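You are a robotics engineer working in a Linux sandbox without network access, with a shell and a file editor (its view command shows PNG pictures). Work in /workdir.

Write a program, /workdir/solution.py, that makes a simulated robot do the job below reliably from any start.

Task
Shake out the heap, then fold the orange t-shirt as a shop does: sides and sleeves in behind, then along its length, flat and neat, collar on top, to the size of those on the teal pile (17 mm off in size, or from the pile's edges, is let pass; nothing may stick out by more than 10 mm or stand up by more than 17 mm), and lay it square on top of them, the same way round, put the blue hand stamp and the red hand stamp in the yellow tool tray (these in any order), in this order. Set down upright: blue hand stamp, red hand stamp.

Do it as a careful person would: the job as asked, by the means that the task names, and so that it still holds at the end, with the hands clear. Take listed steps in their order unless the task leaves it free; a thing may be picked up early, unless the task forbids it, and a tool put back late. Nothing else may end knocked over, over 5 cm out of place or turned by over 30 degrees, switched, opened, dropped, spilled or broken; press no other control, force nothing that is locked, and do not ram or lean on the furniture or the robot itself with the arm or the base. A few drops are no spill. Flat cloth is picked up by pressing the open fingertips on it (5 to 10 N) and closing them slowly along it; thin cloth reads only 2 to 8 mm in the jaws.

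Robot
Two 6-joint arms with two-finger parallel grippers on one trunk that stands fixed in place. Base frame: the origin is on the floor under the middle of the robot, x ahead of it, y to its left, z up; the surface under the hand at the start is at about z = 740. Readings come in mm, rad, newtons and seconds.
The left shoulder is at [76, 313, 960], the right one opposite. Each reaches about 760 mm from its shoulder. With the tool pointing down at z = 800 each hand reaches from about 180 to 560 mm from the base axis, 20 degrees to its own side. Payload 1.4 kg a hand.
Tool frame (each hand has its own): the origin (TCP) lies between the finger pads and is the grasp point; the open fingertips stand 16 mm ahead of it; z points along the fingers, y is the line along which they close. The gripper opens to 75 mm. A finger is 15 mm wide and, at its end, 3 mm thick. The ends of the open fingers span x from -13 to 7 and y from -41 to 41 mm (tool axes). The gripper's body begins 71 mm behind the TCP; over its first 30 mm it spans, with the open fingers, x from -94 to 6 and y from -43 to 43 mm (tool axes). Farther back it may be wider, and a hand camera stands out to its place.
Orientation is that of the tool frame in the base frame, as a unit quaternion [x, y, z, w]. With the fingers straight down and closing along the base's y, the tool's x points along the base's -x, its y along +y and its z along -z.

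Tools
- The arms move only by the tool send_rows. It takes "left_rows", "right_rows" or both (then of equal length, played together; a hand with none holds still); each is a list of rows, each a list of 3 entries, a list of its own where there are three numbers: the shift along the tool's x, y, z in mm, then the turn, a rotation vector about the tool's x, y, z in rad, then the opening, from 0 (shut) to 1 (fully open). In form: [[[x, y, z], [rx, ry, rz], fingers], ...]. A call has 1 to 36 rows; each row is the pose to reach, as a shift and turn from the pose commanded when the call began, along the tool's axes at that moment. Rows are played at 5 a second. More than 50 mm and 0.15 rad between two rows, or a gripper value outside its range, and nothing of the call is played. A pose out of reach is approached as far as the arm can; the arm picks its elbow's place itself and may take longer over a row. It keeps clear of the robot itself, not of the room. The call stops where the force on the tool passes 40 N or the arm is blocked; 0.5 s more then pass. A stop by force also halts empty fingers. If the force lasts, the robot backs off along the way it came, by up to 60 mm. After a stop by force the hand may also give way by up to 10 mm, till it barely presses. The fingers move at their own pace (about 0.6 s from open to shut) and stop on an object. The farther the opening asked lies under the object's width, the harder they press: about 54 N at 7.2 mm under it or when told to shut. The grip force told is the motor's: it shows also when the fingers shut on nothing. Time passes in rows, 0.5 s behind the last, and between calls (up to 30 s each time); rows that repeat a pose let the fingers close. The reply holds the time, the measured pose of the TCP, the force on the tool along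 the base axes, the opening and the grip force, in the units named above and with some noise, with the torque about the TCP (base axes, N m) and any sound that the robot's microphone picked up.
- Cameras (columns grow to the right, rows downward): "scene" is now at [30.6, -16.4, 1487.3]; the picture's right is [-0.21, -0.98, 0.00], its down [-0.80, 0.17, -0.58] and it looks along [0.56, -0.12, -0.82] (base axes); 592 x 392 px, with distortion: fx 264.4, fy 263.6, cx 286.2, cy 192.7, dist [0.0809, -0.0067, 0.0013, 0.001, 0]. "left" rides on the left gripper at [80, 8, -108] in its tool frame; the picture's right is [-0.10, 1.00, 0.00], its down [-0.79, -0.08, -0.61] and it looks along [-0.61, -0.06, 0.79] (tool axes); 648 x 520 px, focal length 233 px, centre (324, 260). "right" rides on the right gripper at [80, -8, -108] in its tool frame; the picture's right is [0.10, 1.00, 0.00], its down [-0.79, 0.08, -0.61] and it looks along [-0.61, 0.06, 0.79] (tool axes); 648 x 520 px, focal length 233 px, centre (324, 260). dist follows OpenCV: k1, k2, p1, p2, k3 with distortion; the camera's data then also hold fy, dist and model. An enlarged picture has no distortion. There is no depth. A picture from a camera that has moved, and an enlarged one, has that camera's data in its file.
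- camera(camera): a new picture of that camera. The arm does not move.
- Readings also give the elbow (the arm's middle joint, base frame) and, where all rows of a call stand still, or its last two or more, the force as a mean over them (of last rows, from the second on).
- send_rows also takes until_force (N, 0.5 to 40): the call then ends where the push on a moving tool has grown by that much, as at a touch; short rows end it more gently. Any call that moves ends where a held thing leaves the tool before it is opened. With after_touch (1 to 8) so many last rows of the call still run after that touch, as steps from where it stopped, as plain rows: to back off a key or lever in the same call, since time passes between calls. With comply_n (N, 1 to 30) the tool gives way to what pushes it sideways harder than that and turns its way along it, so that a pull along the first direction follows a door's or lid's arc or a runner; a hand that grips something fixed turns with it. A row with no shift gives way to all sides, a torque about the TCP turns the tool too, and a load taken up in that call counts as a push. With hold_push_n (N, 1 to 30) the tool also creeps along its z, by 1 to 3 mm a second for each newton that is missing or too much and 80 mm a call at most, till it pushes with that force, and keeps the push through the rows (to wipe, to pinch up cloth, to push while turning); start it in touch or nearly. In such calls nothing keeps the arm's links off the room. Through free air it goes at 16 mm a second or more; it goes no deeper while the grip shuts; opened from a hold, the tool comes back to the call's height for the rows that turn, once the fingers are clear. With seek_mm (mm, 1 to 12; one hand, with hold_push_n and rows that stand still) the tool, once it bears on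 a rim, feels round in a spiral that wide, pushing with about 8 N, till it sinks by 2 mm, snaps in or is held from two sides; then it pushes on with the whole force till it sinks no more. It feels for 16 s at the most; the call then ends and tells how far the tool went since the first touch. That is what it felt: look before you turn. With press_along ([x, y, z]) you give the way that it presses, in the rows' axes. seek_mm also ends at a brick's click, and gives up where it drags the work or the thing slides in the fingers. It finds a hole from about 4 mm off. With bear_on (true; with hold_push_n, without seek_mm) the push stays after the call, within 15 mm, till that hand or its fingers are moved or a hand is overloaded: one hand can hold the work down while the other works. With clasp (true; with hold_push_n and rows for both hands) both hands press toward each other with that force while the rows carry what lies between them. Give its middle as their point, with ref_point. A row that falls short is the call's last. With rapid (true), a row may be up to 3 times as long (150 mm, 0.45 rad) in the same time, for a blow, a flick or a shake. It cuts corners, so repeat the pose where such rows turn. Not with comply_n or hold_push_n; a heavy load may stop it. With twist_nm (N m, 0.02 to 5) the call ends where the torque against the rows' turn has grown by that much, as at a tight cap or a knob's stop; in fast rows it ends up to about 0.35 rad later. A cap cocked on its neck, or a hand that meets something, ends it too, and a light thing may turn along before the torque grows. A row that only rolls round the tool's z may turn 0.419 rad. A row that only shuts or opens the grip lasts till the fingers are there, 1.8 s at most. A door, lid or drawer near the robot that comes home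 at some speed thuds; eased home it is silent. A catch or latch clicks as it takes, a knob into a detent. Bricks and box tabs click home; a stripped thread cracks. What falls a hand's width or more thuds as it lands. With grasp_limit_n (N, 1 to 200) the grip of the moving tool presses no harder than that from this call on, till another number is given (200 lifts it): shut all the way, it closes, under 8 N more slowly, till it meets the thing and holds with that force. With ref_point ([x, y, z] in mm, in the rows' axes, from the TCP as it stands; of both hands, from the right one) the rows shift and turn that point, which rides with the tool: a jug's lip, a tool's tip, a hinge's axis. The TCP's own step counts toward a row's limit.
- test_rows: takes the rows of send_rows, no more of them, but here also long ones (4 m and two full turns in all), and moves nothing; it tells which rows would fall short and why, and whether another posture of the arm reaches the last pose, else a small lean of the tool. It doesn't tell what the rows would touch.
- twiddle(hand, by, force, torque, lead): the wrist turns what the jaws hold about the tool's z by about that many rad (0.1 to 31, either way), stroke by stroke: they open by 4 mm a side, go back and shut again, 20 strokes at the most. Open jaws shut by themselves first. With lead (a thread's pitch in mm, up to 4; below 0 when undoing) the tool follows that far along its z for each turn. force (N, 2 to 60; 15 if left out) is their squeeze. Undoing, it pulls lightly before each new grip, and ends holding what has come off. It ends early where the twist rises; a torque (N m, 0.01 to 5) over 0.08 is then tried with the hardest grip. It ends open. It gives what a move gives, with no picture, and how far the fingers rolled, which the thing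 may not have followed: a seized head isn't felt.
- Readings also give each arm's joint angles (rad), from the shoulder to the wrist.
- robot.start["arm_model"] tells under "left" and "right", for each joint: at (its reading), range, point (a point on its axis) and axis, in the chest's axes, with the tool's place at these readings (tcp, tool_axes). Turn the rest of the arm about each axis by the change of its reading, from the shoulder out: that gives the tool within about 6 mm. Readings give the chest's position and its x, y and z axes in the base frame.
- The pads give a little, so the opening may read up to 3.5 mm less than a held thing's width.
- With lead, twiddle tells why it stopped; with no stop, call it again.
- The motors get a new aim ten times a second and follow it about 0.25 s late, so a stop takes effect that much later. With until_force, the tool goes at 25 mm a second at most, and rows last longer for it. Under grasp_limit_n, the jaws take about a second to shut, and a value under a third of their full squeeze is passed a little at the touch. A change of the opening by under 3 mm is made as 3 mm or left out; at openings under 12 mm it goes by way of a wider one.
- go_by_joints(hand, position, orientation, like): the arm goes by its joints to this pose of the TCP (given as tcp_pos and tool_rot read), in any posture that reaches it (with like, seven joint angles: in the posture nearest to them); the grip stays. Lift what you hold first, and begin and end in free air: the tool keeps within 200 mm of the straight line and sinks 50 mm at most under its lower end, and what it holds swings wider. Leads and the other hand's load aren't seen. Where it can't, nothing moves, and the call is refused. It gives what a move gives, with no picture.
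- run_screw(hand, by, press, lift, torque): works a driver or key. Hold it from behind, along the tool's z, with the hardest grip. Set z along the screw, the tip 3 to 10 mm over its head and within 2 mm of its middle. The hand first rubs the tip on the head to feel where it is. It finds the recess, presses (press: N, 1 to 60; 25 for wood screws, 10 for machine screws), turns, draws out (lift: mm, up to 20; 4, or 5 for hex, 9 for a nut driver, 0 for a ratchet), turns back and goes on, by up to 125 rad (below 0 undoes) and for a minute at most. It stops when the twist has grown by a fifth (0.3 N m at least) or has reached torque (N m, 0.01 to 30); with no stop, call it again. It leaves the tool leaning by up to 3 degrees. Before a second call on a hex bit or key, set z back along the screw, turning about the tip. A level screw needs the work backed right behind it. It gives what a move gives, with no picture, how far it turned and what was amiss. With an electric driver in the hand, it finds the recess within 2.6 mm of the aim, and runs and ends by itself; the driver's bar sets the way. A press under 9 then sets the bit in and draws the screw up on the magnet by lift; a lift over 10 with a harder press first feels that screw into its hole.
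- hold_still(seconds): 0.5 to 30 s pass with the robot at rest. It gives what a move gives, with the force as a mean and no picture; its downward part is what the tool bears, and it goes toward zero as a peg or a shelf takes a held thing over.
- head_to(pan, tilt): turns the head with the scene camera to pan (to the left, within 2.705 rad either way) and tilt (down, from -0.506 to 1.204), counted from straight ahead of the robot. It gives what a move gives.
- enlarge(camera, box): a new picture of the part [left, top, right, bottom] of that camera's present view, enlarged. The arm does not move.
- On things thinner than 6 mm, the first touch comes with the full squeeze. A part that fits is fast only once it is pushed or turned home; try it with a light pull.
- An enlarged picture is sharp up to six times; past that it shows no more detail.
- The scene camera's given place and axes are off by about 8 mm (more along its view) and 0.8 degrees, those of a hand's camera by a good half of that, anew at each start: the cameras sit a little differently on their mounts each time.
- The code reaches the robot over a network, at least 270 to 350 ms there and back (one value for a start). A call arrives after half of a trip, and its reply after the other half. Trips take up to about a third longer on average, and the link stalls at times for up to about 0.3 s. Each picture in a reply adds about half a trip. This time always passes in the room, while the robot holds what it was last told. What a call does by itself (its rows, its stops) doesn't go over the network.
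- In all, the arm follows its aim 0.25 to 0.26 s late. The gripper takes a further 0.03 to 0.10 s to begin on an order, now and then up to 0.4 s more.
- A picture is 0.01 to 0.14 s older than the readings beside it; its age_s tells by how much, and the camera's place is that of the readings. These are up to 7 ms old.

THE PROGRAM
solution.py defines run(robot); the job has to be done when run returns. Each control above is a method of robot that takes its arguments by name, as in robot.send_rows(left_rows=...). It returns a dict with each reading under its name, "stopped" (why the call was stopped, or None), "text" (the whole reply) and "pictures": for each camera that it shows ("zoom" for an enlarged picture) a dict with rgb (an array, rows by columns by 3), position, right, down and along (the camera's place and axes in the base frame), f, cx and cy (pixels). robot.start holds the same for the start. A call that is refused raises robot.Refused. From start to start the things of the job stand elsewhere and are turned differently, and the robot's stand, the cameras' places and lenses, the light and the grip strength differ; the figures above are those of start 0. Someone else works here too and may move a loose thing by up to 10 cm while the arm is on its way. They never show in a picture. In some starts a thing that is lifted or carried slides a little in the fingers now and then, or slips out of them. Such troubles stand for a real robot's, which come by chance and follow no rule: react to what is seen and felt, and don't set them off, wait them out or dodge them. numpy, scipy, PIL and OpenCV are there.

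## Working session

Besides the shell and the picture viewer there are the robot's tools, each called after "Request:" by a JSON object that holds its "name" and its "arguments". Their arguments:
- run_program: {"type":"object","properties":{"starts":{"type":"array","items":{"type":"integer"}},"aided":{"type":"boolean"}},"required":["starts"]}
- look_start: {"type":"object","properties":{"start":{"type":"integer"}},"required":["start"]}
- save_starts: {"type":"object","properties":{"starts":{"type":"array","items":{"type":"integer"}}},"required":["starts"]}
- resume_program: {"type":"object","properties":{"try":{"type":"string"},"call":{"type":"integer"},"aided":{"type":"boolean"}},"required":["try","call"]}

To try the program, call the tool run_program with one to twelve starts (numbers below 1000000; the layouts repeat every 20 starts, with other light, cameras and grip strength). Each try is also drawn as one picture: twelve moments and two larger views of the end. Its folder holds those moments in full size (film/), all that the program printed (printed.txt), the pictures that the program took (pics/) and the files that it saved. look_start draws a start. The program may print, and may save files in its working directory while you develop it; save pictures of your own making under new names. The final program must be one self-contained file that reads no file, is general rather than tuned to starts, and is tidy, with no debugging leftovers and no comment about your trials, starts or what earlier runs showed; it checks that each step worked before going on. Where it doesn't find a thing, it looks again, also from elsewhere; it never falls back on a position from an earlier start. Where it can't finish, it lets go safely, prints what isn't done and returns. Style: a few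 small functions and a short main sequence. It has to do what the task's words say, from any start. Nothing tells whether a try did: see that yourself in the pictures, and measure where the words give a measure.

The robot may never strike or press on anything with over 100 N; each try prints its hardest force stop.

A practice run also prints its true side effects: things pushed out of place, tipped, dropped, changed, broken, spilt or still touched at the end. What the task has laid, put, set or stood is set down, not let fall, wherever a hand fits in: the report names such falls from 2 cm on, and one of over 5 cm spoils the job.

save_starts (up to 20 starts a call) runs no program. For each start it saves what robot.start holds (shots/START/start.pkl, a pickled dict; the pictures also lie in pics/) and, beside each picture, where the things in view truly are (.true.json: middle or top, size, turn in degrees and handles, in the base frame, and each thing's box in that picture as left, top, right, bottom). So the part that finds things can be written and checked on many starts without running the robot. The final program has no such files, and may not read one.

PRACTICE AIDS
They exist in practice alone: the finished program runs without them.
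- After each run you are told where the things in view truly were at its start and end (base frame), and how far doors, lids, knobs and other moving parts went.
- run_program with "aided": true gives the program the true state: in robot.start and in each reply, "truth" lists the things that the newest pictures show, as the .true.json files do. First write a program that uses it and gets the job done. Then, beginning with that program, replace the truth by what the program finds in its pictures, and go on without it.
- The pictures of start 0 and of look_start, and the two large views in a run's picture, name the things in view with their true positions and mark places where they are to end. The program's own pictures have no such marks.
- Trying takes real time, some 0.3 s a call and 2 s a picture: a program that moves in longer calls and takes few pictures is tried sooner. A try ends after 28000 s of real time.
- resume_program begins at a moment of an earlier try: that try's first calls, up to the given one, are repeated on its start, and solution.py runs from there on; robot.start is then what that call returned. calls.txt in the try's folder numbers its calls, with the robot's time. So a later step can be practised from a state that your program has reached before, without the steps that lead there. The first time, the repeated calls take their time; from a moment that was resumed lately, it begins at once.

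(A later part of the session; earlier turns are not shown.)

Request:
{"name": "run_program", "arguments": {"starts": [0,1,2,3,6,7,9,12,13,18,19,38], "aided": true}}

```text
start 0: the program ran to its end; ended at 128 s after 55 calls; force stops 0; side effects: none; picture: runs/047_start0/film.png
truly, at the start (base frame, mm): orange t-shirt middle [316.0, -252.0, 772.0], its own corners (two of the hem, then the upper outer ends) [[320.0, -331.0, 741.0], [311.0, -259.0, 741.0], [414.0, -203.0, 741.0], [239.0, -307.0, 741.0]], the middle of its top edge [338.0, -168.0, 745.0], 20% lying open; blue hand stamp middle [534.0, 236.0, 771.0], turned -99.0 degrees; tray top [601.0, 341.0, 753.0], turned -99.0 degrees; red hand stamp middle [623.0, 223.0, 771.0], turned -99.0 degrees; folded teal t-shirt middle [311.0, 330.0, 780.0], turned -91.0 degrees; folded teal t-shirt middle [305.0, 336.0, 759.0], turned -93.0 degrees; shirt pile ware board middle [308.0, 333.0, 744.0], turned -92.0 degrees
truly, at the end (base frame, mm): orange t-shirt middle [394.0, -65.0, 755.0], its own corners (two of the hem, then the upper outer ends) [[567.0, 42.0, 744.0], [389.0, -163.0, 742.0], [215.0, 29.0, 750.0], [548.0, -189.0, 753.0]], the middle of its top edge [359.0, -81.0, 747.0], 36% lying open; blue hand stamp middle [534.0, 236.0, 771.0], turned -99.0 degrees; tray top [601.0, 341.0, 753.0], turned -99.0 degrees; red hand stamp middle [623.0, 223.0, 771.0], turned -99.0 degrees; class ware board middle [596.0, 308.0, 744.0], turned -99.0 degrees; yellow tool tray middle [601.0, 341.0, 764.0], turned -99.0 degrees; folded teal t-shirt middle [311.0, 330.0, 780.0], turned -91.0 degrees; folded teal t-shirt middle [305.0, 336.0, 759.0], turned -93.0 degrees; shirt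 pile ware board middle [308.0, 333.0, 744.0], turned -92.0 degrees

start 1: the program ran to its end; ended at 103 s after 40 calls; force stops 0; side effects: none; picture: runs/047_start1/film.png
truly, at the start (base frame, mm): orange t-shirt middle [316.0, -252.0, 772.0], its own corners (two of the hem, then the upper outer ends) [[320.0, -331.0, 741.0], [311.0, -259.0, 741.0], [414.0, -203.0, 741.0], [239.0, -307.0, 741.0]], the middle of its top edge [338.0, -168.0, 745.0], 20% lying open; blue hand stamp middle [525.0, 250.0, 771.0], turned -90.0 degrees; tray top [575.0, 363.0, 753.0], turned -90.0 degrees; red hand stamp middle [615.0, 250.0, 771.0], turned -90.0 degrees; folded teal t-shirt middle [318.0, 314.0, 780.0], turned -88.0 degrees; folded teal t-shirt middle [311.0, 320.0, 759.0], turned -91.0 degrees; shirt pile ware board middle [315.0, 317.0, 744.0], turned -89.0 degrees; yellow tool tray middle [575.0, 363.0, 764.0], turned -90.0 degrees; class ware board middle [575.0, 330.0, 744.0], turned -90.0 degrees
truly, at the end (base frame, mm): orange t-shirt middle [383.0, -84.0, 753.0], its own corners (two of the hem, then the upper outer ends) [[500.0, -209.0, 742.0], [262.0, -27.0, 741.0], [209.0, 10.0, 741.0], [548.0, 5.0, 747.0]], the middle of its top edge [398.0, -92.0, 746.0], 37% lying open; blue hand stamp middle [525.0, 250.0, 771.0], turned -90.0 degrees; tray top [575.0, 363.0, 753.0], turned -90.0 degrees; red hand stamp middle [615.0, 250.0, 771.0], turned -90.0 degrees; folded teal t-shirt middle [318.0, 314.0, 780.0], turned -88.0 degrees; folded teal t-shirt middle [311.0, 320.0, 759.0], turned -91.0 degrees; shirt pile ware board middle [315.0, 317.0, 744.0], turned -89.0 degrees; yellow tool tray middle [575.0, 363.0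, 764.0], turned -90.0 degrees; class ware board middle [575.0, 330.0, 744.0], turned -90.0 degrees

start 2: the program ran to its end; ended at 127 s after 55 calls; force stops 0; side effects: none; picture: runs/047_start2/film.png
truly, at the start (base frame, mm): orange t-shirt middle [316.0, -252.0, 772.0], its own corners (two of the hem, then the upper outer ends) [[320.0, -331.0, 741.0], [311.0, -259.0, 741.0], [414.0, -203.0, 741.0], [239.0, -307.0, 741.0]], the middle of its top edge [338.0, -168.0, 745.0], 20% lying open; blue hand stamp middle [523.0, 226.0, 771.0], turned -94.0 degrees; tray top [580.0, 336.0, 753.0], turned -94.0 degrees; red hand stamp middle [613.0, 220.0, 771.0], turned -94.0 degrees; folded teal t-shirt middle [322.0, 345.0, 780.0], turned -95.0 degrees; folded teal t-shirt middle [317.0, 351.0, 759.0], turned -97.0 degrees; shirt pile ware board middle [320.0, 348.0, 744.0], turned -96.0 degrees; yellow tool tray middle [580.0, 336.0, 764.0], turned -94.0 degrees
truly, at the end (base frame, mm): orange t-shirt middle [395.0, -55.0, 756.0], its own corners (two of the hem, then the upper outer ends) [[583.0, 33.0, 742.0], [389.0, -145.0, 742.0], [237.0, 64.0, 762.0], [524.0, -176.0, 742.0]], the middle of its top edge [339.0, -21.0, 742.0], 34% lying open; blue hand stamp middle [523.0, 226.0, 771.0], turned -94.0 degrees; tray top [580.0, 336.0, 753.0], turned -94.0 degrees; red hand stamp middle [613.0, 220.0, 771.0], turned -94.0 degrees; class ware board middle [578.0, 303.0, 744.0], turned -94.0 degrees; folded teal t-shirt middle [322.0, 345.0, 780.0], turned -95.0 degrees; yellow tool tray middle [580.0, 336.0, 764.0], turned -94.0 degrees; folded teal t-shirt middle [317.0, 351.0, 759.0], turned -97.0 degrees; shirt pile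 ware board middle [320.0, 348.0, 744.0], turned -96.0 degrees

start 3: the program ran to its end; ended at 123 s after 56 calls; force stops 0; side effects: none; picture: runs/047_start3/film.png
truly, at the start (base frame, mm): orange t-shirt middle [316.0, -252.0, 772.0], its own corners (two of the hem, then the upper outer ends) [[320.0, -331.0, 741.0], [311.0, -259.0, 741.0], [414.0, -203.0, 741.0], [239.0, -307.0, 741.0]], the middle of its top edge [338.0, -168.0, 745.0], 20% lying open; blue hand stamp middle [531.0, 246.0, 771.0], turned -89.0 degrees; tray top [580.0, 360.0, 753.0], turned -89.0 degrees; red hand stamp middle [621.0, 247.0, 771.0], turned -89.0 degrees; folded teal t-shirt middle [325.0, 346.0, 780.0], turned -94.0 degrees; folded teal t-shirt middle [320.0, 352.0, 759.0], turned -97.0 degrees; shirt pile ware board middle [323.0, 349.0, 744.0], turned -95.0 degrees; class ware board middle [580.0, 327.0, 744.0], turned -89.0 degrees; yellow tool tray middle [580.0, 360.0, 764.0], turned -89.0 degrees
truly, at the end (base frame, mm): orange t-shirt middle [425.0, -69.0, 756.0], its own corners (two of the hem, then the upper outer ends) [[569.0, -191.0, 742.0], [324.0, -38.0, 742.0], [231.0, 25.0, 745.0], [582.0, 37.0, 744.0]], the middle of its top edge [411.0, -102.0, 754.0], 38% lying open; blue hand stamp middle [531.0, 246.0, 771.0], turned -89.0 degrees; tray top [580.0, 360.0, 753.0], turned -89.0 degrees; red hand stamp middle [621.0, 247.0, 771.0], turned -89.0 degrees; folded teal t-shirt middle [325.0, 346.0, 780.0], turned -94.0 degrees; folded teal t-shirt middle [320.0, 352.0, 759.0], turned -97.0 degrees; shirt pile ware board middle [323.0, 349.0, 744.0], turned -95.0 degrees; yellow tool tray middle [580.0, 360.0,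 764.0], turned -89.0 degrees; class ware board middle [580.0, 327.0, 744.0], turned -89.0 degrees

start 6: the program ran to its end; ended at 307 s after 129 calls; force stops 0; side effects: none; picture: runs/047_start6/film.png
truly, at the start (base frame, mm): orange t-shirt middle [316.0, -252.0, 772.0], its own corners (two of the hem, then the upper outer ends) [[320.0, -331.0, 741.0], [311.0, -259.0, 741.0], [414.0, -203.0, 741.0], [239.0, -307.0, 741.0]], the middle of its top edge [338.0, -168.0, 745.0], 20% lying open; blue hand stamp middle [531.0, 224.0, 771.0], turned -95.0 degrees; tray top [590.0, 333.0, 753.0], turned -95.0 degrees; red hand stamp middle [621.0, 217.0, 771.0], turned -95.0 degrees; folded teal t-shirt middle [323.0, 333.0, 780.0], turned -83.0 degrees; folded teal t-shirt middle [316.0, 338.0, 759.0], turned -86.0 degrees; shirt pile ware board middle [320.0, 336.0, 744.0], turned -84.0 degrees
truly, at the end (base frame, mm): orange t-shirt middle [341.0, -24.0, 758.0], its own corners (two of the hem, then the upper outer ends) [[339.0, 114.0, 753.0], [375.0, -168.0, 751.0], [373.0, -205.0, 741.0], [327.0, 158.0, 741.0]], the middle of its top edge [293.0, -22.0, 742.0], 32% lying open; blue hand stamp middle [531.0, 224.0, 771.0], turned -95.0 degrees; tray top [590.0, 333.0, 753.0], turned -95.0 degrees; red hand stamp middle [621.0, 217.0, 771.0], turned -95.0 degrees; folded teal t-shirt middle [323.0, 333.0, 780.0], turned -83.0 degrees; folded teal t-shirt middle [316.0, 338.0, 759.0], turned -86.0 degrees; shirt pile ware board middle [320.0, 336.0, 744.0], turned -84.0 degrees; yellow tool tray middle [590.0, 333.0, 764.0], turned -95.0 degrees; class ware board middle [588.0, 300.0, 744.0], turned -95.0 degrees

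start 7: the program ran to its end; ended at 169 s after 73 calls; force stops 0; side effects: te shirt is still touched; picture: runs/047_start7/film.png
truly, at the start (base frame, mm): orange t-shirt middle [316.0, -252.0, 772.0], its own corners (two of the hem, then the upper outer ends) [[320.0, -331.0, 741.0], [311.0, -259.0, 741.0], [414.0, -203.0, 741.0], [239.0, -307.0, 741.0]], the middle of its top edge [338.0, -168.0, 745.0], 20% lying open; blue hand stamp middle [531.0, 243.0, 771.0], turned -94.0 degrees; tray top [589.0, 352.0, 753.0], turned -94.0 degrees; red hand stamp middle [621.0, 237.0, 771.0], turned -94.0 degrees; folded teal t-shirt middle [321.0, 343.0, 780.0], turned -88.0 degrees; folded teal t-shirt middle [315.0, 348.0, 759.0], turned -91.0 degrees; shirt pile ware board middle [318.0, 346.0, 744.0], turned -89.0 degrees; class ware board middle [586.0, 320.0, 744.0], turned -94.0 degrees; yellow tool tray middle [589.0, 352.0, 764.0], turned -94.0 degrees
truly, at the end (base frame, mm): orange t-shirt middle [414.0, -39.0, 748.0], its own corners (two of the hem, then the upper outer ends) [[653.0, -53.0, 747.0], [596.0, 73.0, 753.0], [303.0, -119.0, 755.0], [305.0, -30.0, 764.0]], the middle of its top edge [224.0, -83.0, 742.0], 49% lying open; blue hand stamp middle [531.0, 243.0, 771.0], turned -94.0 degrees; tray top [589.0, 352.0, 753.0], turned -94.0 degrees; red hand stamp middle [621.0, 237.0, 771.0], turned -94.0 degrees; class ware board middle [586.0, 320.0, 744.0], turned -94.0 degrees; yellow tool tray middle [589.0, 352.0, 764.0], turned -94.0 degrees; folded teal t-shirt middle [321.0, 343.0, 780.0], turned -88.0 degrees; shirt pile ware board middle [318.0, 346.0, 744.0], turned -89.0 degrees; folded teal t-shirt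 middle [315.0, 348.0, 759.0], turned -91.0 degrees

start 9: the program ran to its end; ended at 188 s after 83 calls; force stops 0; side effects: te shirt is still touched; picture: runs/047_start9/film.png
truly, at the start (base frame, mm): orange t-shirt middle [334.0, -258.0, 772.0], its own corners (two of the hem, then the upper outer ends) [[330.0, -179.0, 741.0], [338.0, -251.0, 741.0], [236.0, -307.0, 741.0], [411.0, -203.0, 741.0]], the middle of its top edge [312.0, -342.0, 745.0], 21% lying open; blue hand stamp middle [523.0, 226.0, 771.0], turned -86.0 degrees; tray top [564.0, 343.0, 753.0], turned -86.0 degrees; red hand stamp middle [612.0, 233.0, 771.0], turned -86.0 degrees; folded teal t-shirt middle [313.0, 332.0, 780.0], turned -86.0 degrees; folded teal t-shirt middle [307.0, 337.0, 759.0], turned -89.0 degrees; shirt pile ware board middle [310.0, 335.0, 744.0], turned -87.0 degrees; class ware board middle [566.0, 310.0, 744.0], turned -86.0 degrees; yellow tool tray middle [564.0, 343.0, 764.0], turned -86.0 degrees
truly, at the end (base frame, mm): orange t-shirt middle [405.0, -54.0, 750.0], its own corners (two of the hem, then the upper outer ends) [[567.0, 111.0, 758.0], [627.0, -117.0, 751.0], [273.0, -51.0, 756.0], [301.0, -76.0, 751.0]], the middle of its top edge [215.0, -73.0, 743.0], 53% lying open; blue hand stamp middle [523.0, 226.0, 771.0], turned -86.0 degrees; tray top [564.0, 343.0, 753.0], turned -86.0 degrees; red hand stamp middle [612.0, 233.0, 771.0], turned -86.0 degrees; class ware board middle [566.0, 310.0, 744.0], turned -86.0 degrees; yellow tool tray middle [564.0, 343.0, 764.0], turned -86.0 degrees; folded teal t-shirt middle [313.0, 332.0, 780.0], turned -86.0 degrees; shirt pile ware board middle [310.0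, 335.0, 744.0], turned -87.0 degrees; folded teal t-shirt middle [307.0, 337.0, 759.0], turned -89.0 degrees

start 12: the program ran to its end; ended at 179 s after 75 calls; force stops 0; side effects: none; picture: runs/047_start12/film.png
truly, at the start (base frame, mm): orange t-shirt middle [334.0, -258.0, 772.0], its own corners (two of the hem, then the upper outer ends) [[330.0, -179.0, 741.0], [339.0, -251.0, 741.0], [236.0, -307.0, 741.0], [411.0, -203.0, 741.0]], the middle of its top edge [312.0, -342.0, 745.0], 21% lying open; blue hand stamp middle [522.0, 244.0, 771.0], turned -96.0 degrees; tray top [583.0, 351.0, 753.0], turned -96.0 degrees; red hand stamp middle [611.0, 234.0, 771.0], turned -96.0 degrees; folded teal t-shirt middle [323.0, 328.0, 780.0], turned -91.0 degrees; folded teal t-shirt middle [318.0, 334.0, 759.0], turned -94.0 degrees; shirt pile ware board middle [321.0, 331.0, 744.0], turned -93.0 degrees; yellow tool tray middle [583.0, 351.0, 764.0], turned -96.0 degrees; class ware board middle [580.0, 318.0, 744.0], turned -96.0 degrees
truly, at the end (base frame, mm): orange t-shirt middle [315.0, -48.0, 764.0], its own corners (two of the hem, then the upper outer ends) [[255.0, -229.0, 750.0], [303.0, -244.0, 780.0], [357.0, 28.0, 799.0], [316.0, 8.0, 741.0]], the middle of its top edge [308.0, 133.0, 756.0], 24% lying open; blue hand stamp middle [522.0, 244.0, 771.0], turned -96.0 degrees; tray top [583.0, 351.0, 753.0], turned -96.0 degrees; red hand stamp middle [611.0, 234.0, 771.0], turned -96.0 degrees; folded teal t-shirt middle [323.0, 328.0, 780.0], turned -91.0 degrees; folded teal t-shirt middle [318.0, 334.0, 759.0], turned -94.0 degrees; shirt pile ware board middle [321.0, 331.0, 744.0], turned -93.0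 degrees; yellow tool tray middle [583.0, 351.0, 764.0], turned -96.0 degrees; class ware board middle [580.0, 318.0, 744.0], turned -96.0 degrees

start 13: the program ran to its end; ended at 87 s after 39 calls; force stops 0; side effects: none; picture: runs/047_start13/film.png
truly, at the start (base frame, mm): orange t-shirt middle [316.0, -252.0, 772.0], its own corners (two of the hem, then the upper outer ends) [[320.0, -331.0, 741.0], [311.0, -259.0, 741.0], [414.0, -203.0, 741.0], [239.0, -307.0, 741.0]], the middle of its top edge [338.0, -168.0, 745.0], 20% lying open; blue hand stamp middle [525.0, 250.0, 771.0], turned -90.0 degrees; tray top [575.0, 363.0, 753.0], turned -90.0 degrees; red hand stamp middle [615.0, 250.0, 771.0], turned -90.0 degrees; folded teal t-shirt middle [322.0, 321.0, 780.0], turned -80.0 degrees; folded teal t-shirt middle [315.0, 325.0, 759.0], turned -83.0 degrees; shirt pile ware board middle [319.0, 323.0, 744.0], turned -82.0 degrees; yellow tool tray middle [575.0, 363.0, 764.0], turned -90.0 degrees
truly, at the end (base frame, mm): orange t-shirt middle [315.0, -252.0, 772.0], its own corners (two of the hem, then the upper outer ends) [[320.0, -331.0, 741.0], [311.0, -259.0, 741.0], [408.0, -198.0, 741.0], [239.0, -307.0, 741.0]], the middle of its top edge [338.0, -168.0, 745.0], 20% lying open; blue hand stamp middle [525.0, 250.0, 771.0], turned -90.0 degrees; tray top [575.0, 363.0, 753.0], turned -90.0 degrees; red hand stamp middle [615.0, 250.0, 771.0], turned -90.0 degrees; folded teal t-shirt middle [322.0, 321.0, 780.0], turned -80.0 degrees; folded teal t-shirt middle [315.0, 325.0, 759.0], turned -83.0 degrees; shirt pile ware board middle [319.0, 323.0, 744.0], turned -82.0 degrees; yellow tool tray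 middle [575.0, 363.0, 764.0], turned -90.0 degrees; class ware board middle [575.0, 330.0, 744.0], turned -90.0 degrees

start 18: the program ran to its end; ended at 175 s after 77 calls; force stops 0; side effects: none; picture: runs/047_start18/film.png
truly, at the start (base frame, mm): orange t-shirt middle [334.0, -258.0, 772.0], its own corners (two of the hem, then the upper outer ends) [[330.0, -179.0, 741.0], [338.0, -251.0, 741.0], [236.0, -307.0, 741.0], [411.0, -203.0, 741.0]], the middle of its top edge [312.0, -342.0, 745.0], 21% lying open; blue hand stamp middle [531.0, 231.0, 771.0], turned -87.0 degrees; tray top [576.0, 347.0, 753.0], turned -87.0 degrees; red hand stamp middle [621.0, 235.0, 771.0], turned -87.0 degrees; folded teal t-shirt middle [324.0, 314.0, 780.0], turned -87.0 degrees; folded teal t-shirt middle [318.0, 319.0, 759.0], turned -89.0 degrees; shirt pile ware board middle [321.0, 317.0, 744.0], turned -88.0 degrees; yellow tool tray middle [576.0, 347.0, 764.0], turned -87.0 degrees; class ware board middle [577.0, 314.0, 744.0], turned -87.0 degrees
truly, at the end (base frame, mm): orange t-shirt middle [450.0, -28.0, 749.0], its own corners (two of the hem, then the upper outer ends) [[610.0, 124.0, 748.0], [657.0, -122.0, 756.0], [328.0, -9.0, 754.0], [332.0, -43.0, 750.0]], the middle of its top edge [265.0, -46.0, 742.0], 53% lying open; blue hand stamp middle [531.0, 231.0, 771.0], turned -87.0 degrees; tray top [576.0, 347.0, 753.0], turned -87.0 degrees; red hand stamp middle [621.0, 235.0, 771.0], turned -87.0 degrees; folded teal t-shirt middle [324.0, 314.0, 780.0], turned -87.0 degrees; folded teal t-shirt middle [318.0, 319.0, 759.0], turned -89.0 degrees; shirt pile ware board middle [321.0, 317.0, 744.0], turned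 -88.0 degrees; yellow tool tray middle [576.0, 347.0, 764.0], turned -87.0 degrees; class ware board middle [577.0, 314.0, 744.0], turned -87.0 degrees

start 19: the program ran to its end; ended at 244 s after 97 calls; force stops 0; side effects: te shirt is still touched; picture: runs/047_start19/film.png
truly, at the start (base frame, mm): orange t-shirt middle [334.0, -258.0, 772.0], its own corners (two of the hem, then the upper outer ends) [[330.0, -179.0, 741.0], [338.0, -251.0, 741.0], [236.0, -307.0, 741.0], [411.0, -203.0, 741.0]], the middle of its top edge [312.0, -342.0, 745.0], 21% lying open; blue hand stamp middle [532.0, 223.0, 771.0], turned -95.0 degrees; tray top [591.0, 332.0, 753.0], turned -95.0 degrees; red hand stamp middle [622.0, 216.0, 771.0], turned -95.0 degrees; folded teal t-shirt middle [319.0, 343.0, 780.0], turned -96.0 degrees; folded teal t-shirt middle [313.0, 349.0, 759.0], turned -99.0 degrees; shirt pile ware board middle [316.0, 346.0, 744.0], turned -98.0 degrees; yellow tool tray middle [591.0, 332.0, 764.0], turned -95.0 degrees; class ware board middle [588.0, 299.0, 744.0], turned -95.0 degrees
truly, at the end (base frame, mm): orange t-shirt middle [364.0, -79.0, 753.0], its own corners (two of the hem, then the upper outer ends) [[262.0, -11.0, 742.0], [323.0, -177.0, 743.0], [303.0, -46.0, 756.0], [304.0, -77.0, 750.0]], the middle of its top edge [225.0, -75.0, 743.0], 33% lying open; blue hand stamp middle [532.0, 223.0, 771.0], turned -95.0 degrees; tray top [591.0, 332.0, 753.0], turned -95.0 degrees; red hand stamp middle [622.0, 216.0, 771.0], turned -95.0 degrees; folded teal t-shirt middle [319.0, 343.0, 780.0], turned -96.0 degrees; shirt pile ware board middle [316.0, 346.0, 744.0], turned -98.0 degrees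; folded teal t-shirt middle [313.0, 349.0, 759.0], turned -99.0 degrees

start 38: the program ran to its end; ended at 153 s after 69 calls; force stops 0; side effects: te shirt is still touched; picture: runs/047_start38/film.png
truly, at the start (base frame, mm): orange t-shirt middle [334.0, -258.0, 772.0], its own corners (two of the hem, then the upper outer ends) [[330.0, -179.0, 741.0], [338.0, -251.0, 741.0], [236.0, -307.0, 741.0], [411.0, -203.0, 741.0]], the middle of its top edge [312.0, -342.0, 745.0], 21% lying open; blue hand stamp middle [531.0, 231.0, 771.0], turned -87.0 degrees; tray top [576.0, 347.0, 753.0], turned -87.0 degrees; red hand stamp middle [621.0, 235.0, 771.0], turned -87.0 degrees; folded teal t-shirt middle [324.0, 314.0, 780.0], turned -87.0 degrees; folded teal t-shirt middle [318.0, 319.0, 759.0], turned -89.0 degrees; shirt pile ware board middle [321.0, 317.0, 744.0], turned -88.0 degrees; yellow tool tray middle [576.0, 347.0, 764.0], turned -87.0 degrees; class ware board middle [577.0, 314.0, 744.0], turned -87.0 degrees
truly, at the end (base frame, mm): orange t-shirt middle [419.0, -55.0, 748.0], its own corners (two of the hem, then the upper outer ends) [[568.0, 126.0, 742.0], [624.0, -159.0, 749.0], [299.0, -35.0, 760.0], [319.0, -95.0, 754.0]], the middle of its top edge [231.0, -85.0, 743.0], 56% lying open; blue hand stamp middle [531.0, 231.0, 771.0], turned -87.0 degrees; tray top [576.0, 347.0, 753.0], turned -87.0 degrees; red hand stamp middle [621.0, 235.0, 771.0], turned -87.0 degrees; class ware board middle [577.0, 314.0, 744.0], turned -87.0 degrees; yellow tool tray middle [576.0, 347.0, 764.0], turned -87.0 degrees; folded teal t-shirt middle [324.0, 314.0, 780.0], turned -87.0 degrees; shirt pile ware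 board middle [321.0, 317.0, 744.0], turned -88.0 degrees; folded teal t-shirt middle [318.0, 319.0, 759.0], turned -89.0 degrees
```

```bash
cd /workdir && ls && wc -l src/*.py && cat tmp/sum.sh && cat tmp/lg.sh && cat exp/e3.py
```

```text
build.py
exp
pics
runs
shots
solution.py
src
start0
tmp
  269 src/a_core.py
  256 src/b_see.py
  172 src/c_shake.py
  137 src/d_fold.py
   63 src/dev.py
   72 src/e_stamps.py
   17 src/f_main.py
  986 total
#!/bin/bash
# sum.sh RUNPREFIX PATTERN
for d in $(ls -d /workdir/runs/$1_start* | sort -V); do echo "== $(basename $d) $(grep -o 't=[0-9.]*' $d/log.txt | tail -1) $(grep -E 'Mishap|Error|PRINT' $d/log.txt | grep -v 'raise ' | tr '\n' ';' | cut -c1-300)"; grep -E "^ *($2)" $d/log.txt | sed -e 's/  */ /g; s/\[ /[/g; s/\. / /g; s/\.\]/]/g; s/, /,/g' | tr '\n' '|' | cut -c1-${3:-700}; echo; done
#!/bin/bash
# compact log: lg.sh RUN [from call] [to call]
awk -v a=${2:-0} -v b=${3:-999} '/^\[[0-9]+\|/{n=substr($1,2)+0} n>=a && n<=b' /workdir/runs/$1/log.txt | sed -e 's/ send_rows//; s/real [0-9]*s //; s/  */ /g; s/\[ /[/g; s/\. / /g; s/\.\]/]/g; s/ rect .*//; s/ z \[[^]]*\]//; s/, /,/g' | awk '{ if ($0 ~ /^\[/) printf "\n%s", $0; else printf " |%s", $0 }' | cut -c1-${4:-420}
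def experiment(robot):
    variant = 'ABC'[ticket(47) % 3]
    rig = Rig(robot)
    calibrate(rig)
    pile = find_pile(rig)
    note('VARIANT', variant, layout())
    y = np.clip(pile.at(115, 0)[1] - 370, -130, -55)
    lane = Frame(vec(230, y), np.arctan2(-15 - y, 420) if y > -100 else 0.15); keep(lane=lane, pile=pile)
    for attempt in range(3):
        try:
            frame = shake_out(rig, lane); keep(frame=frame); break
        except Mishap as m:
            print('Mishap', m); let_go(rig)
    let_go(rig)
    for hand in SIDE:
        fold_sleeve(rig, frame, hand)
    zoom(rig, 'z_strip', frame.at(220, 0), 250)
    frame = fold_length(rig, frame, variant); keep(frame=frame)
    zoom(rig, 'z_pack', frame.at(115, 0), 150)
    pile = find_pile(rig); keep(pile=pile)
    lay_on_pile(rig, pile, lift_pack(rig, frame))
    zoom(rig, 'z_final', pile.at(115, 0), 150, 790)
```

```bash
cd /workdir && cat src/a_core.py
```

```text
"""Shake out the orange t-shirt, fold it, lay it on the teal pile and stand both stamps in the tray.

Lengths are in mm. Places are those of the fingertips, in the base frame as the head camera sees it.
"""
import copy
from collections import namedtuple

import cv2
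import numpy as np
from scipy import ndimage, optimize, stats
from scipy.spatial.transform import Rotation as Rot

SIDE = {"left": 1, "right": -1}
SHOULDER = {"left": np.array([60.0, 300, 960]), "right": np.array([60.0, -300, 960])}
TIP = np.array([-2.0, 0, 16])                   # fingertips in the tool frame
CAMERA = np.array([80.0, 0, -108])              # hand camera in the tool frame
OPEN = 75.0
TABLE, CLOTH, PILE_TOP = 740.0, 744.0, 790.0    # heights
HANDLE, KNOB = 779.0, 786.0                     # heights of the middle and the knob of a stamp's handle
PACK = (229, 189)                               # length and width of a folded shirt
PILE_LAYERS, PILE_AREA = (759, 782), 36100      # heights of the pile's two shirts, area that both cover
WORK_AREA = (170, 790, -420, 260)               # x from, x to, y from, y to
STOCK_AREA = (170, 790, 60, 580)
WHOLE_TABLE = (170, 900, -420, 800)

Goal = namedtuple("Goal", "place turn gap", defaults=(None, None, None))
REST = {"rows": 1}


class Mishap(Exception):
    """A step did not come out as it should."""


def vec(*parts):
    return np.hstack(parts).astype(float)


def unit(v):
    return np.asarray(v, float) / np.linalg.norm(v)


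def along(angle):
    return vec(np.cos(angle), np.sin(angle))


def bearing(v):
    return np.arctan2(v[1], v[0])


def leftward(v):
    return vec(-v[1], v[0])


# ---------------------------------------------------------------- what the arms can reach

def leaning(v):
    """Rotation that swings fingers which point down toward v, by |v| rad."""
    return Rot.from_rotvec([v[1], -v[0], 0])


def down(yaw=0.0, lean=(0, 0)):
    return leaning(lean) * Rot.from_euler("z", yaw) * Rot.from_euler("y", np.pi)


def outward(hand, place):
    return unit(place[:2] - SHOULDER[hand][:2])


def posture(hand, place, turn):
    """The room (rad) left to the nearest joint limit, and the places of elbow and wrist joints."""
    x, y, z = turn.as_matrix().T
    wrist = place - 42 * x - 182.4 * z
    out = vec(outward(hand, wrist), 0)
    side = vec(leftward(out), 0)
    pitch = np.arctan2(z @ out, -z[2])
    knuckle = wrist - 73.7 * (np.sin(pitch) * out - vec(0, 0, np.cos(pitch)))
    root = SHOULDER[hand] + 20 * out
    far, high = (knuckle - root) @ out, (knuckle - root)[2]
    span, upper, fore = np.hypot(far, high), 264.0, 252.2
    bend = np.pi + 0.24 - np.arccos(np.clip((upper**2 + fore**2 - span**2) / (2 * upper * fore), -1, 1))
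    lift = np.arctan2(far, high) - np.arccos(np.clip((upper**2 + span**2 - fore**2) / (2 * upper * span), -1, 1))
    level = side - z * (z @ side)
    room = min((514 - span) / 200, 2.0 - abs(bearing(out)), lift + 1.536, 2.06 - lift, 3.054 - bend,
               1.536 - abs(np.pi - pitch - lift - bend), 1.536 - abs(np.arcsin(np.clip(z @ side, -1, 1))),
               2.06 - abs(np.arctan2(level @ x, level @ y)))
    return room, (root + upper * (np.sin(lift) * out + vec(0, 0, np.cos(lift))), knuckle, wrist)


def reachable(hand, place, turn, room=0.04):
    """The turn, leaned away from the shoulder no more than the arm needs to get there."""
    out, best = outward(hand, place), (-9, turn)
    for lean in np.arange(0, 1.9, 0.02):
        leaned = leaning(lean * out) * turn
        left = posture(hand, place, leaned)[0]
        if left > room:
            return leaned
        best = max(best, (left, leaned), key=lambda option: option[0])
    return best[1]


def pressing(hand, spot):
    """How far beyond a spot on the table the soft arm has to aim, to press on it with some newtons and not slide."""
    far = np.linalg.norm(spot - SHOULDER[hand][:2])
    return -(3.5 + far**2 / 19000) * vec(min(0.5, (far / 850)**2) * outward(hand, spot), 1)


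def hand_clearance(place, turn):
    """Distance of gripper and hand camera from the robot's base plate and the table."""
    parts = np.array([(*CAMERA, 16), (6, 54, -69, 0), (6, -54, -69, 0), (-94, 43, -71, 0),
                      (-94, -43, -71, 0), (-44, 0, -130, 30), (-44, 0, -166, 30)], float)
    x, _, z = (place + turn.apply(parts[:, :3] - TIP)).T
    return (np.minimum(np.maximum(x - 175, z - 853), z - TABLE) - parts[:, 3]).min()


def arm_clearance(left, right):
    """Distance between the two arms, each given as (place, turn)."""
    def links(hand, place, turn):
        x, _, z = turn.as_matrix().T
        elbow, knuckle, wrist = posture(hand, place, turn)[1]
        palm = place - 42 * x - 95 * z
        ends = np.array([(elbow, knuckle), (knuckle, wrist), (wrist, palm), (palm, place - 25 * z),
                         (place + 82 * x - 124 * z, place + 30 * x - 110 * z)])
        return ends[:, :1] + (ends[:, 1:] - ends[:, :1]) * np.linspace(0, 1, 8)[:, None]
    radius = vec(65, 78, 60, 25, 30)
    apart = links("left", *left)[:, None, :, None] - links("right", *right)[None, :, None, :]
    return (np.linalg.norm(apart, axis=-1).min((2, 3)) - radius[:, None] - radius).min()


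def pinch_options(hand, spot, line, dip):
    """Ways (cost, turn) to stand both fingertips on the table, closing as nearly as may be along the line."""
    place, facing, options = vec(spot, TABLE), bearing(outward(hand, spot)), []
    for skew in np.arange(-1.5, 1.51, 0.1):
        outer = along(bearing(line) + skew)
        yaw = facing + (bearing(outer) - facing) % np.pi - np.pi / 2
        for lean in (0, 0.25, -0.25, 0.5, -0.5, 0.7):
            turn = reachable(hand, place, down(yaw, lean * along(yaw) - dip * outer), 0.08)
            jaw, clear = turn.apply([0, 1, 0]), hand_clearance(place, turn)
            if posture(hand, place, turn)[0] > 0.07 and abs(jaw[2] * np.sign(jaw[:2] @ outer) + dip) < 0.07 and clear > 5:
                options.append((abs(skew) + 0.3 * abs(lean) + 0.02 * max(0, 30 - clear), turn))
    if not options:
        raise Mishap("the cloth lies out of reach")
    return sorted(options, key=lambda option: option[0])[:14]


def pinch_poses(spots, dip=0.09):
    """For {hand: (spot, closing line)} the poses {hand: (spot, turn)} that keep the arms apart."""
    options = {hand: pinch_options(hand, *spots[hand], dip) for hand in spots}
    if len(spots) == 1:
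        return {hand: (spots[hand][0], options[hand][0][1]) for hand in spots}
    left, right = (vec(spots[hand][0], CLOTH) for hand in SIDE)
    _, *turns = min(((a + b + 0.05 * max(0, 15 - arm_clearance((left, one), (right, two))), one, two)
                     for a, one in options["left"] for b, two in options["right"]), key=lambda pair: pair[0])
    return {hand: (spots[hand][0], turn) for hand, turn in zip(SIDE, turns)}


# ---------------------------------------------------------------- moving

def blend(a, b, share):
    return Goal(a.place + (b.place - a.place) * share,
                a.turn * Rot.from_rotvec((a.turn.inv() * b.turn).as_rotvec() * share), b.gap)


def row_count(a, b, step, swing):
    return max(int(np.ceil(max(np.linalg.norm(a[hand].place - b[hand].place) / step,
                               (a[hand].turn.inv() * b[hand].turn).magnitude() / swing, 1e-6))) for hand in a)


class Rig:
    """The robot, moved to absolute fingertip goals, and what has been learned about its cameras."""

    def __init__(self, robot):
        self.robot, self.state = robot, robot.start
        self.offset = {hand: np.zeros(3) for hand in SIDE}      # arm readings less head camera's view
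        self.mount = {hand: np.zeros(3) for hand in SIDE}       # error of a hand camera's place
        self.nearer = 0.0                                       # error of the head camera's place along its view
        self.grey = {}                                          # each camera's colour of grey
        self.aim = {hand: Goal(*self.reading(hand), OPEN) for hand in SIDE}
        self.wish = {hand: self.aim[hand].turn for hand in SIDE}

    def call(self, name, **arguments):
        reply = getattr(self.robot, name)(**arguments)
        if "left_tcp_pos" in reply:
            self.state = reply
        return reply

    def reading(self, hand):
        turn = Rot.from_quat(self.state[hand + "_tool_rot"])
        return self.state[hand + "_tcp_pos"] + turn.apply(TIP), turn

    def place(self, hand):
        return self.reading(hand)[0] - self.offset[hand]

    def goal(self, hand):
        return self.aim[hand].place - self.offset[hand]

    def gap(self, hand):
        return self.state[hand + "_finger_gap"]

    def shifted(self, shift, hands=SIDE, **pace):
        return {**{hand: Goal(self.goal(hand) + shift) for hand in hands}, **pace}

    def plan(self, legs, hands, speed):
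        now = {hand: self.aim[hand]._replace(turn=self.wish[hand]) for hand in hands}
        rows = [{hand: self.aim[hand] for hand in hands}]
        for leg in legs:
            end = dict(now)
            for hand in set(leg) & set(hands):
                place, turn, gap = leg[hand]
                end[hand] = Goal(now[hand].place if place is None else place + self.offset[hand],
                                 now[hand].turn if turn is None else turn, now[hand].gap if gap is None else gap)
            count = max(leg.get("rows", 1), row_count(now, end, leg.get("step", 46), 0.145 * speed))
            for i in range(1, count + 1):
                row = {hand: blend(now[hand], end[hand], i / count) for hand in hands}
                row = {hand: goal._replace(turn=reachable(hand, *goal[:2])) for hand, goal in row.items()}
                last, parts = rows[-1], row_count(rows[-1], row, 47 * speed, 0.145 * speed)
                rows += [{hand: blend(last[hand], row[hand], (j + 1) / parts) for hand in hands} for j in range(parts)]
            now = end
        self.wish.update({hand: now[hand].turn for hand in hands})
        return rows[1:]

    def move(self, *legs, **options):
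        """Goes through the legs: {hand: Goal}, with "step" (mm a row) or "rows" (at least) for the pace."""
        hands = [hand for hand in SIDE if any(hand in leg for leg in legs)]
        rows = self.plan(legs, hands, 3 if options.get("rapid") else 1)
        for first in range(0, len(rows), 36):
            batch, arguments = rows[first:first + 36], {}
            for hand in hands:
                start, back = self.aim[hand].place, self.aim[hand].turn.inv()
                arguments[hand + "_rows"] = [
                    [(back.apply(place - turn.apply(TIP) - start) + TIP).tolist(),
                     (back * turn).as_rotvec().tolist(), gap / OPEN] for place, turn, gap in (row[hand] for row in batch)]
            reply = self.call("send_rows", **arguments, **options)
            self.aim.update(batch[-1])
            show(self, hands)  #dbg
            if reply["stopped"] or "out of reach" in reply["text"]:
                for hand in hands:
                    self.aim[hand] = Goal(*self.reading(hand), 0 if self.gap(hand) < 12 else self.gap(hand))
                    self.wish[hand] = self.aim[hand].turn
                raise Mishap(f"a move was cut short ({reply['stopped'] or 'out of reach'})")

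    def settle(self, places, axes=(1, 1, 1)):
        """Takes out the lag by which the soft joints come to rest off {hand: place}."""
        for _ in range(2):
            miss = {hand: (place - self.place(hand)) * axes for hand, place in places.items()}
            leg = {hand: Goal(self.goal(hand) + 0.9 * miss[hand]) for hand in miss if np.linalg.norm(miss[hand]) > 3}
            if not leg:
                return
            self.move(leg, REST)

    def press(self, hand, *legs, force=3):
        """Plays the legs while the hand creeps straight down and keeps a light push."""
        self.move(*legs, hold_push_n=force, press_along=self.aim[hand].turn.inv().apply([0, 0, -1]).tolist())
        place = self.reading(hand)[0]
        give = ((place - SHOULDER[hand])[:2]**2).sum() / 16300      # the aim stays so far under the fingertips
        self.aim[hand] = self.aim[hand]._replace(place=vec(self.aim[hand].place[:2], place[2] - give))

    def touch_down(self, hand, force=3):
        self.press(hand, {hand: Goal(), "rows": 9}, force=force)


def parked(hand):
    place = vec(305, SIDE[hand] * 400, 965) if hand == "right" else vec(310, 540, 965)
    return Goal(place, down(bearing(outward(hand, place)), 0.3 * outward(hand, place)), OPEN)


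def park(rig, hands=SIDE):
    rig.move({hand: parked(hand) for hand in hands})
```

```bash
cd /workdir && cat src/c_shake.py
```

```text
# ---------------------------------------------------------------- handling cloth

def press_and_close(rig, view, hand, spot, level):
    """Presses the open fingertips on the spot and closes them slowly; with a view, the hand's camera guides them."""
    def miss(trust):
        if view:
            shift, differ = shift_seen(rig, hand, view, spot)
            if differ > 0.25:
                raise Mishap("the cloth is not where it was seen")
            rig.offset[hand][:2] += trust * shift
        return vec(spot - rig.place(hand)[:2], 0)

    sink, rise, error = pressing(hand, spot), [], miss(1)
    touch = vec(rig.goal(hand)[:2], level)
    for trust in (1, 0.6, 0.6):
        touch += error * (0.75 if rise else 1)
        rig.move(*rise, {hand: Goal(touch + (0, 0, 24))}, {hand: Goal(touch + (0, 0, 9))},
                 {hand: Goal(touch + sink), "step": 5}, REST)
        rig.offset[hand][2] = np.clip(rig.reading(hand)[0][2] - level, -14, 14)
        error = miss(trust)
        touch = vec((rig.goal(hand) - sink)[:2], level)
        if np.linalg.norm(error) < 6 or not view:
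            break
        rise = [{hand: Goal(touch + (0, 0, 28))}]
    closing = [{hand: Goal(touch + sink - (0, 0, 1 - gap / 30), gap=gap)} for gap in np.arange(rig.aim[hand].gap - 7, 12, -7)]
    rig.move({hand: Goal(touch + sink), "step": 5}, *closing, {hand: Goal(gap=0)}, REST, {hand: Goal(touch)})
    note("pinched", hand, "miss", error, "z", rig.place(hand)[2], "gap", rig.gap(hand), "offset", rig.offset[hand], "view", rig.aim[hand].turn.apply(unit(CAMERA - TIP))[2])  #dbg


def pinch(rig, view, poses, gap, thickness=(1.3, 12)):
    """Pinches the cloth up at {hand: (spot, turn)}, till the jaws read a thickness within the given ones."""
    level = {hand: TABLE + 1 + max(turn.apply([x, y, 0])[2] for x in (-5, 5) for y in (-gap / 2, gap / 2))
             for hand, (_, turn) in poses.items()}
    for hand in poses:
        rig.offset[hand][2] = 0
    rig.move({hand: Goal(vec(max(spot[0], 340), spot[1], 880), turn, gap) for hand, (spot, turn) in poses.items()},
             *[{hand: Goal(vec(spot, level[hand] + height)) for hand, (spot, _) in poses.items()} for height in (90, 26)], REST)
    for hand, (spot, turn) in poses.items():
        steep = turn.apply(unit(CAMERA - TIP))[2] > 0.33
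        press_and_close(rig, view if steep else None, hand, spot, level[hand])
        if not thickness[0] < rig.gap(hand) < thickness[1]:
            raise Mishap(f"the {hand} hand did not get hold of the cloth")


def check_hold(rig, hands=SIDE):
    if any(rig.gap(hand) < 0.5 for hand in hands):
        raise Mishap("the cloth slipped from the fingers")


def let_go(rig, hands=SIDE):
    """Opens the hands where they are, lifts them off and parks them."""
    rig.move({hand: Goal(gap=max(36, rig.aim[hand].gap)) for hand in hands}, REST, rig.shifted(vec(0, 0, 40), hands, rows=2),
             {hand: Goal(vec(rig.goal(hand)[:2], max(900, rig.goal(hand)[2] + 40))) for hand in hands},
             {hand: parked(hand) for hand in hands})


def pair(x, y, z, width, turn=0.0, toe=None, **pace):
    """Both hands, so far apart about a middle, on a line that is turned from the y axis."""
    half = vec(leftward(along(turn)) * width / 2, 0)
    return {**{hand: Goal(vec(x, y, z) + side * half, None if toe is None else down(turn / 2 - side * toe))
               for hand, side in SIDE.items()}, **pace}


def hang(rig, x, y, z, width, widest):
    """Lifts the held cloth clear, draws it taut and shakes it; gives the distance between the hands."""
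    apart = rig.goal("left") - rig.goal("right")
    turn, start = bearing(apart) - np.pi / 2, np.linalg.norm(apart)
    rig.move(rig.shifted(vec(0, 0, 70), rows=3), pair(400, y + 30 * abs(turn), 1000, min(start, width), 0.55 * turn, 0.3),
             pair(x, y, z, width, toe=0.25))
    check_hold(rig)
    while width < widest:
        width += 30
        rig.move(pair(x, y, z, width), REST)
        pull = sum(side * (rig.goal(hand) - rig.place(hand))[1] for hand, side in SIDE.items())
        if pull > 17:
            width -= pull - 10
            break
    rig.move(*[pair(x + swing, y, z, width, step=140) for swing in (60, -60, 60, -60, 60, -60, 0)], {"rows": 3}, rapid=True)
    check_hold(rig)
    return width


def turn_round(rig):
    """Lays the held edge down along x and takes it again with the hands exchanged."""
    def turned(y, z, turn):
        leg = pair(405, y, z, 290, turn, 0.3)
        return {**leg, "left": Goal(leg["left"].place, down(-0.5 * turn, (0, -0.5)))}

    rig.move(pair(420, -130, 1120, 290, 0.0, 0.3), turned(-150, 1080, 0.8), turned(-130, 940, 1.2), turned(-50, 830, 1.5),
             turned(35, 775, 1.57), turned(45, 760, 1.57))
    left_at = {"left": rig.place("right")[:2], "right": rig.place("left")[:2]}
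    let_go(rig)
    view = look(rig)
    spots = {}
    for hand, side in SIDE.items():
        out = unit(vec(side, 0.7))
        spots[hand] = farthest(view.edge, left_at[hand], out, 70) - 12 * out, out
    draw(view, "turn", [spot for spot, _ in spots.values()] + list(left_at.values())); tell()  #dbg
    pinch(rig, view, pinch_poses(spots), 38)


def open_up(rig, view, y):
    """Lifts the heap by its two outermost points, shakes it and draws it down flat with its lower edge farthest."""
    apart = np.linalg.norm(view.edge[:, None] - view.edge[None], axis=-1)
    ends = sorted(view.edge[list(np.unravel_index(apart.argmax(), apart.shape))], key=lambda end: -end @ vec(0.3, 1))
    out = unit(ends[0] - ends[1])
    spots = {hand: (end - 11 * side * out, side * out) for (hand, side), end in zip(SIDE.items(), ends)}
    draw(view, "heap", [spot for spot, _ in spots.values()]); tell()  #dbg
    pinch(rig, view, pinch_poses(spots), 38)
    width = hang(rig, 400, y, 1170, 340, 460)
    if not shows_front(rig, 400, y, 1170):
        turn_round(rig)
        width = hang(rig, 400, y, 1170, 340, 460)
        shows_front(rig, 400, y, 1170); tell()  #dbg
    rig.move(pair(620, y, 1130, width), pair(560, y, 1040, width), pair(330, y, 830, width), pair(270, y, 770, width, toe=0.7))
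    let_go(rig)


def take_hem(rig, view, hem, y):
    """Hangs the shirt up by its hem corners with its back toward the robot."""
    *corners, out = hem
    corners.sort(key=lambda corner: -corner @ vec(0.3, 1))
    across = unit(corners[0] - corners[1])
    spots = {hand: (corner - 9 * side * across - 9 * out, unit(side * across + 0.3 * out))
             for (hand, side), corner in zip(SIDE.items(), corners)}
    draw(view, "hem", [spot for spot, _ in spots.values()]); tell()  #dbg
    pinch(rig, view, pinch_poses(spots), 38)
    hang(rig, 330, y, 1250, 240, 300)
    if shows_front(rig, 330, y, 1250):
        turn_round(rig)
        hang(rig, 330, y, 1250, 240, 300)


def lay_flat(rig, lane):
    """Swings the hanging shirt down on its face, collar first, till it lies open; the hands keep the hem."""
    def over(u, z, **pace):
        return pair(*lane.at(u, 0), z, 300, lane.angle, **pace)

    for attempt in range(4):
        rig.move(over(170, 1240), {"rows": 2}, over(-20, 1200, step=100), over(95, 1060, step=110),
                 over(380, 810, step=110), over(418, 758), rapid=True)
        check_hold(rig)
        view = look(rig)
        frame = lane.fitted(view.edge, np.arange(220, 361, 20))
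        width = np.median(np.diff(frame.span(view.edge, 1, np.arange(220, 361, 20))))
        length = np.mean([frame.local(rig.place(hand)[:2])[0] for hand in SIDE])
        reach = frame.local(view.edge)[:, 1]
        draw(view, "flat", [frame.at(0, 0), frame.at(436, 0), rig.place("left"), rig.place("right")]); tell(); note("flat", frame.origin, frame.angle, "width", width, "length", length, "sleeves", reach.max(), reach.min(), "area", view.area(view.shape))  #dbg
        if width > 310 and length > 405 and min(reach.max(), -reach.min()) > 220 - 10 * attempt:
            return frame
        rig.move(over(380, 830), over(200, 1100), over(100, 1250))
        hang_shake(rig, lane)
    raise Mishap("the shirt does not lie flat")


def hang_shake(rig, lane):
    rig.move(*[pair(*lane.at(100 + swing, 0), 1250, 300, lane.angle, step=140) for swing in (60, -60, 60, -60, 0)], {"rows": 3}, rapid=True)


def shake_out(rig, lane):
    """Takes the shirt from any heap to lying flat on its face, held by the hem; gives its frame."""
    y = lane.origin[1]
    for _ in range(5):
        view = look(rig)
        hem = find_hem(view)
        if hem:
            take_hem(rig, view, hem, y + 10)
            return lay_flat(rig, lane)
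        open_up(rig, view, max(y - 25, -110))
    raise Mishap("the hem does not come free")
```

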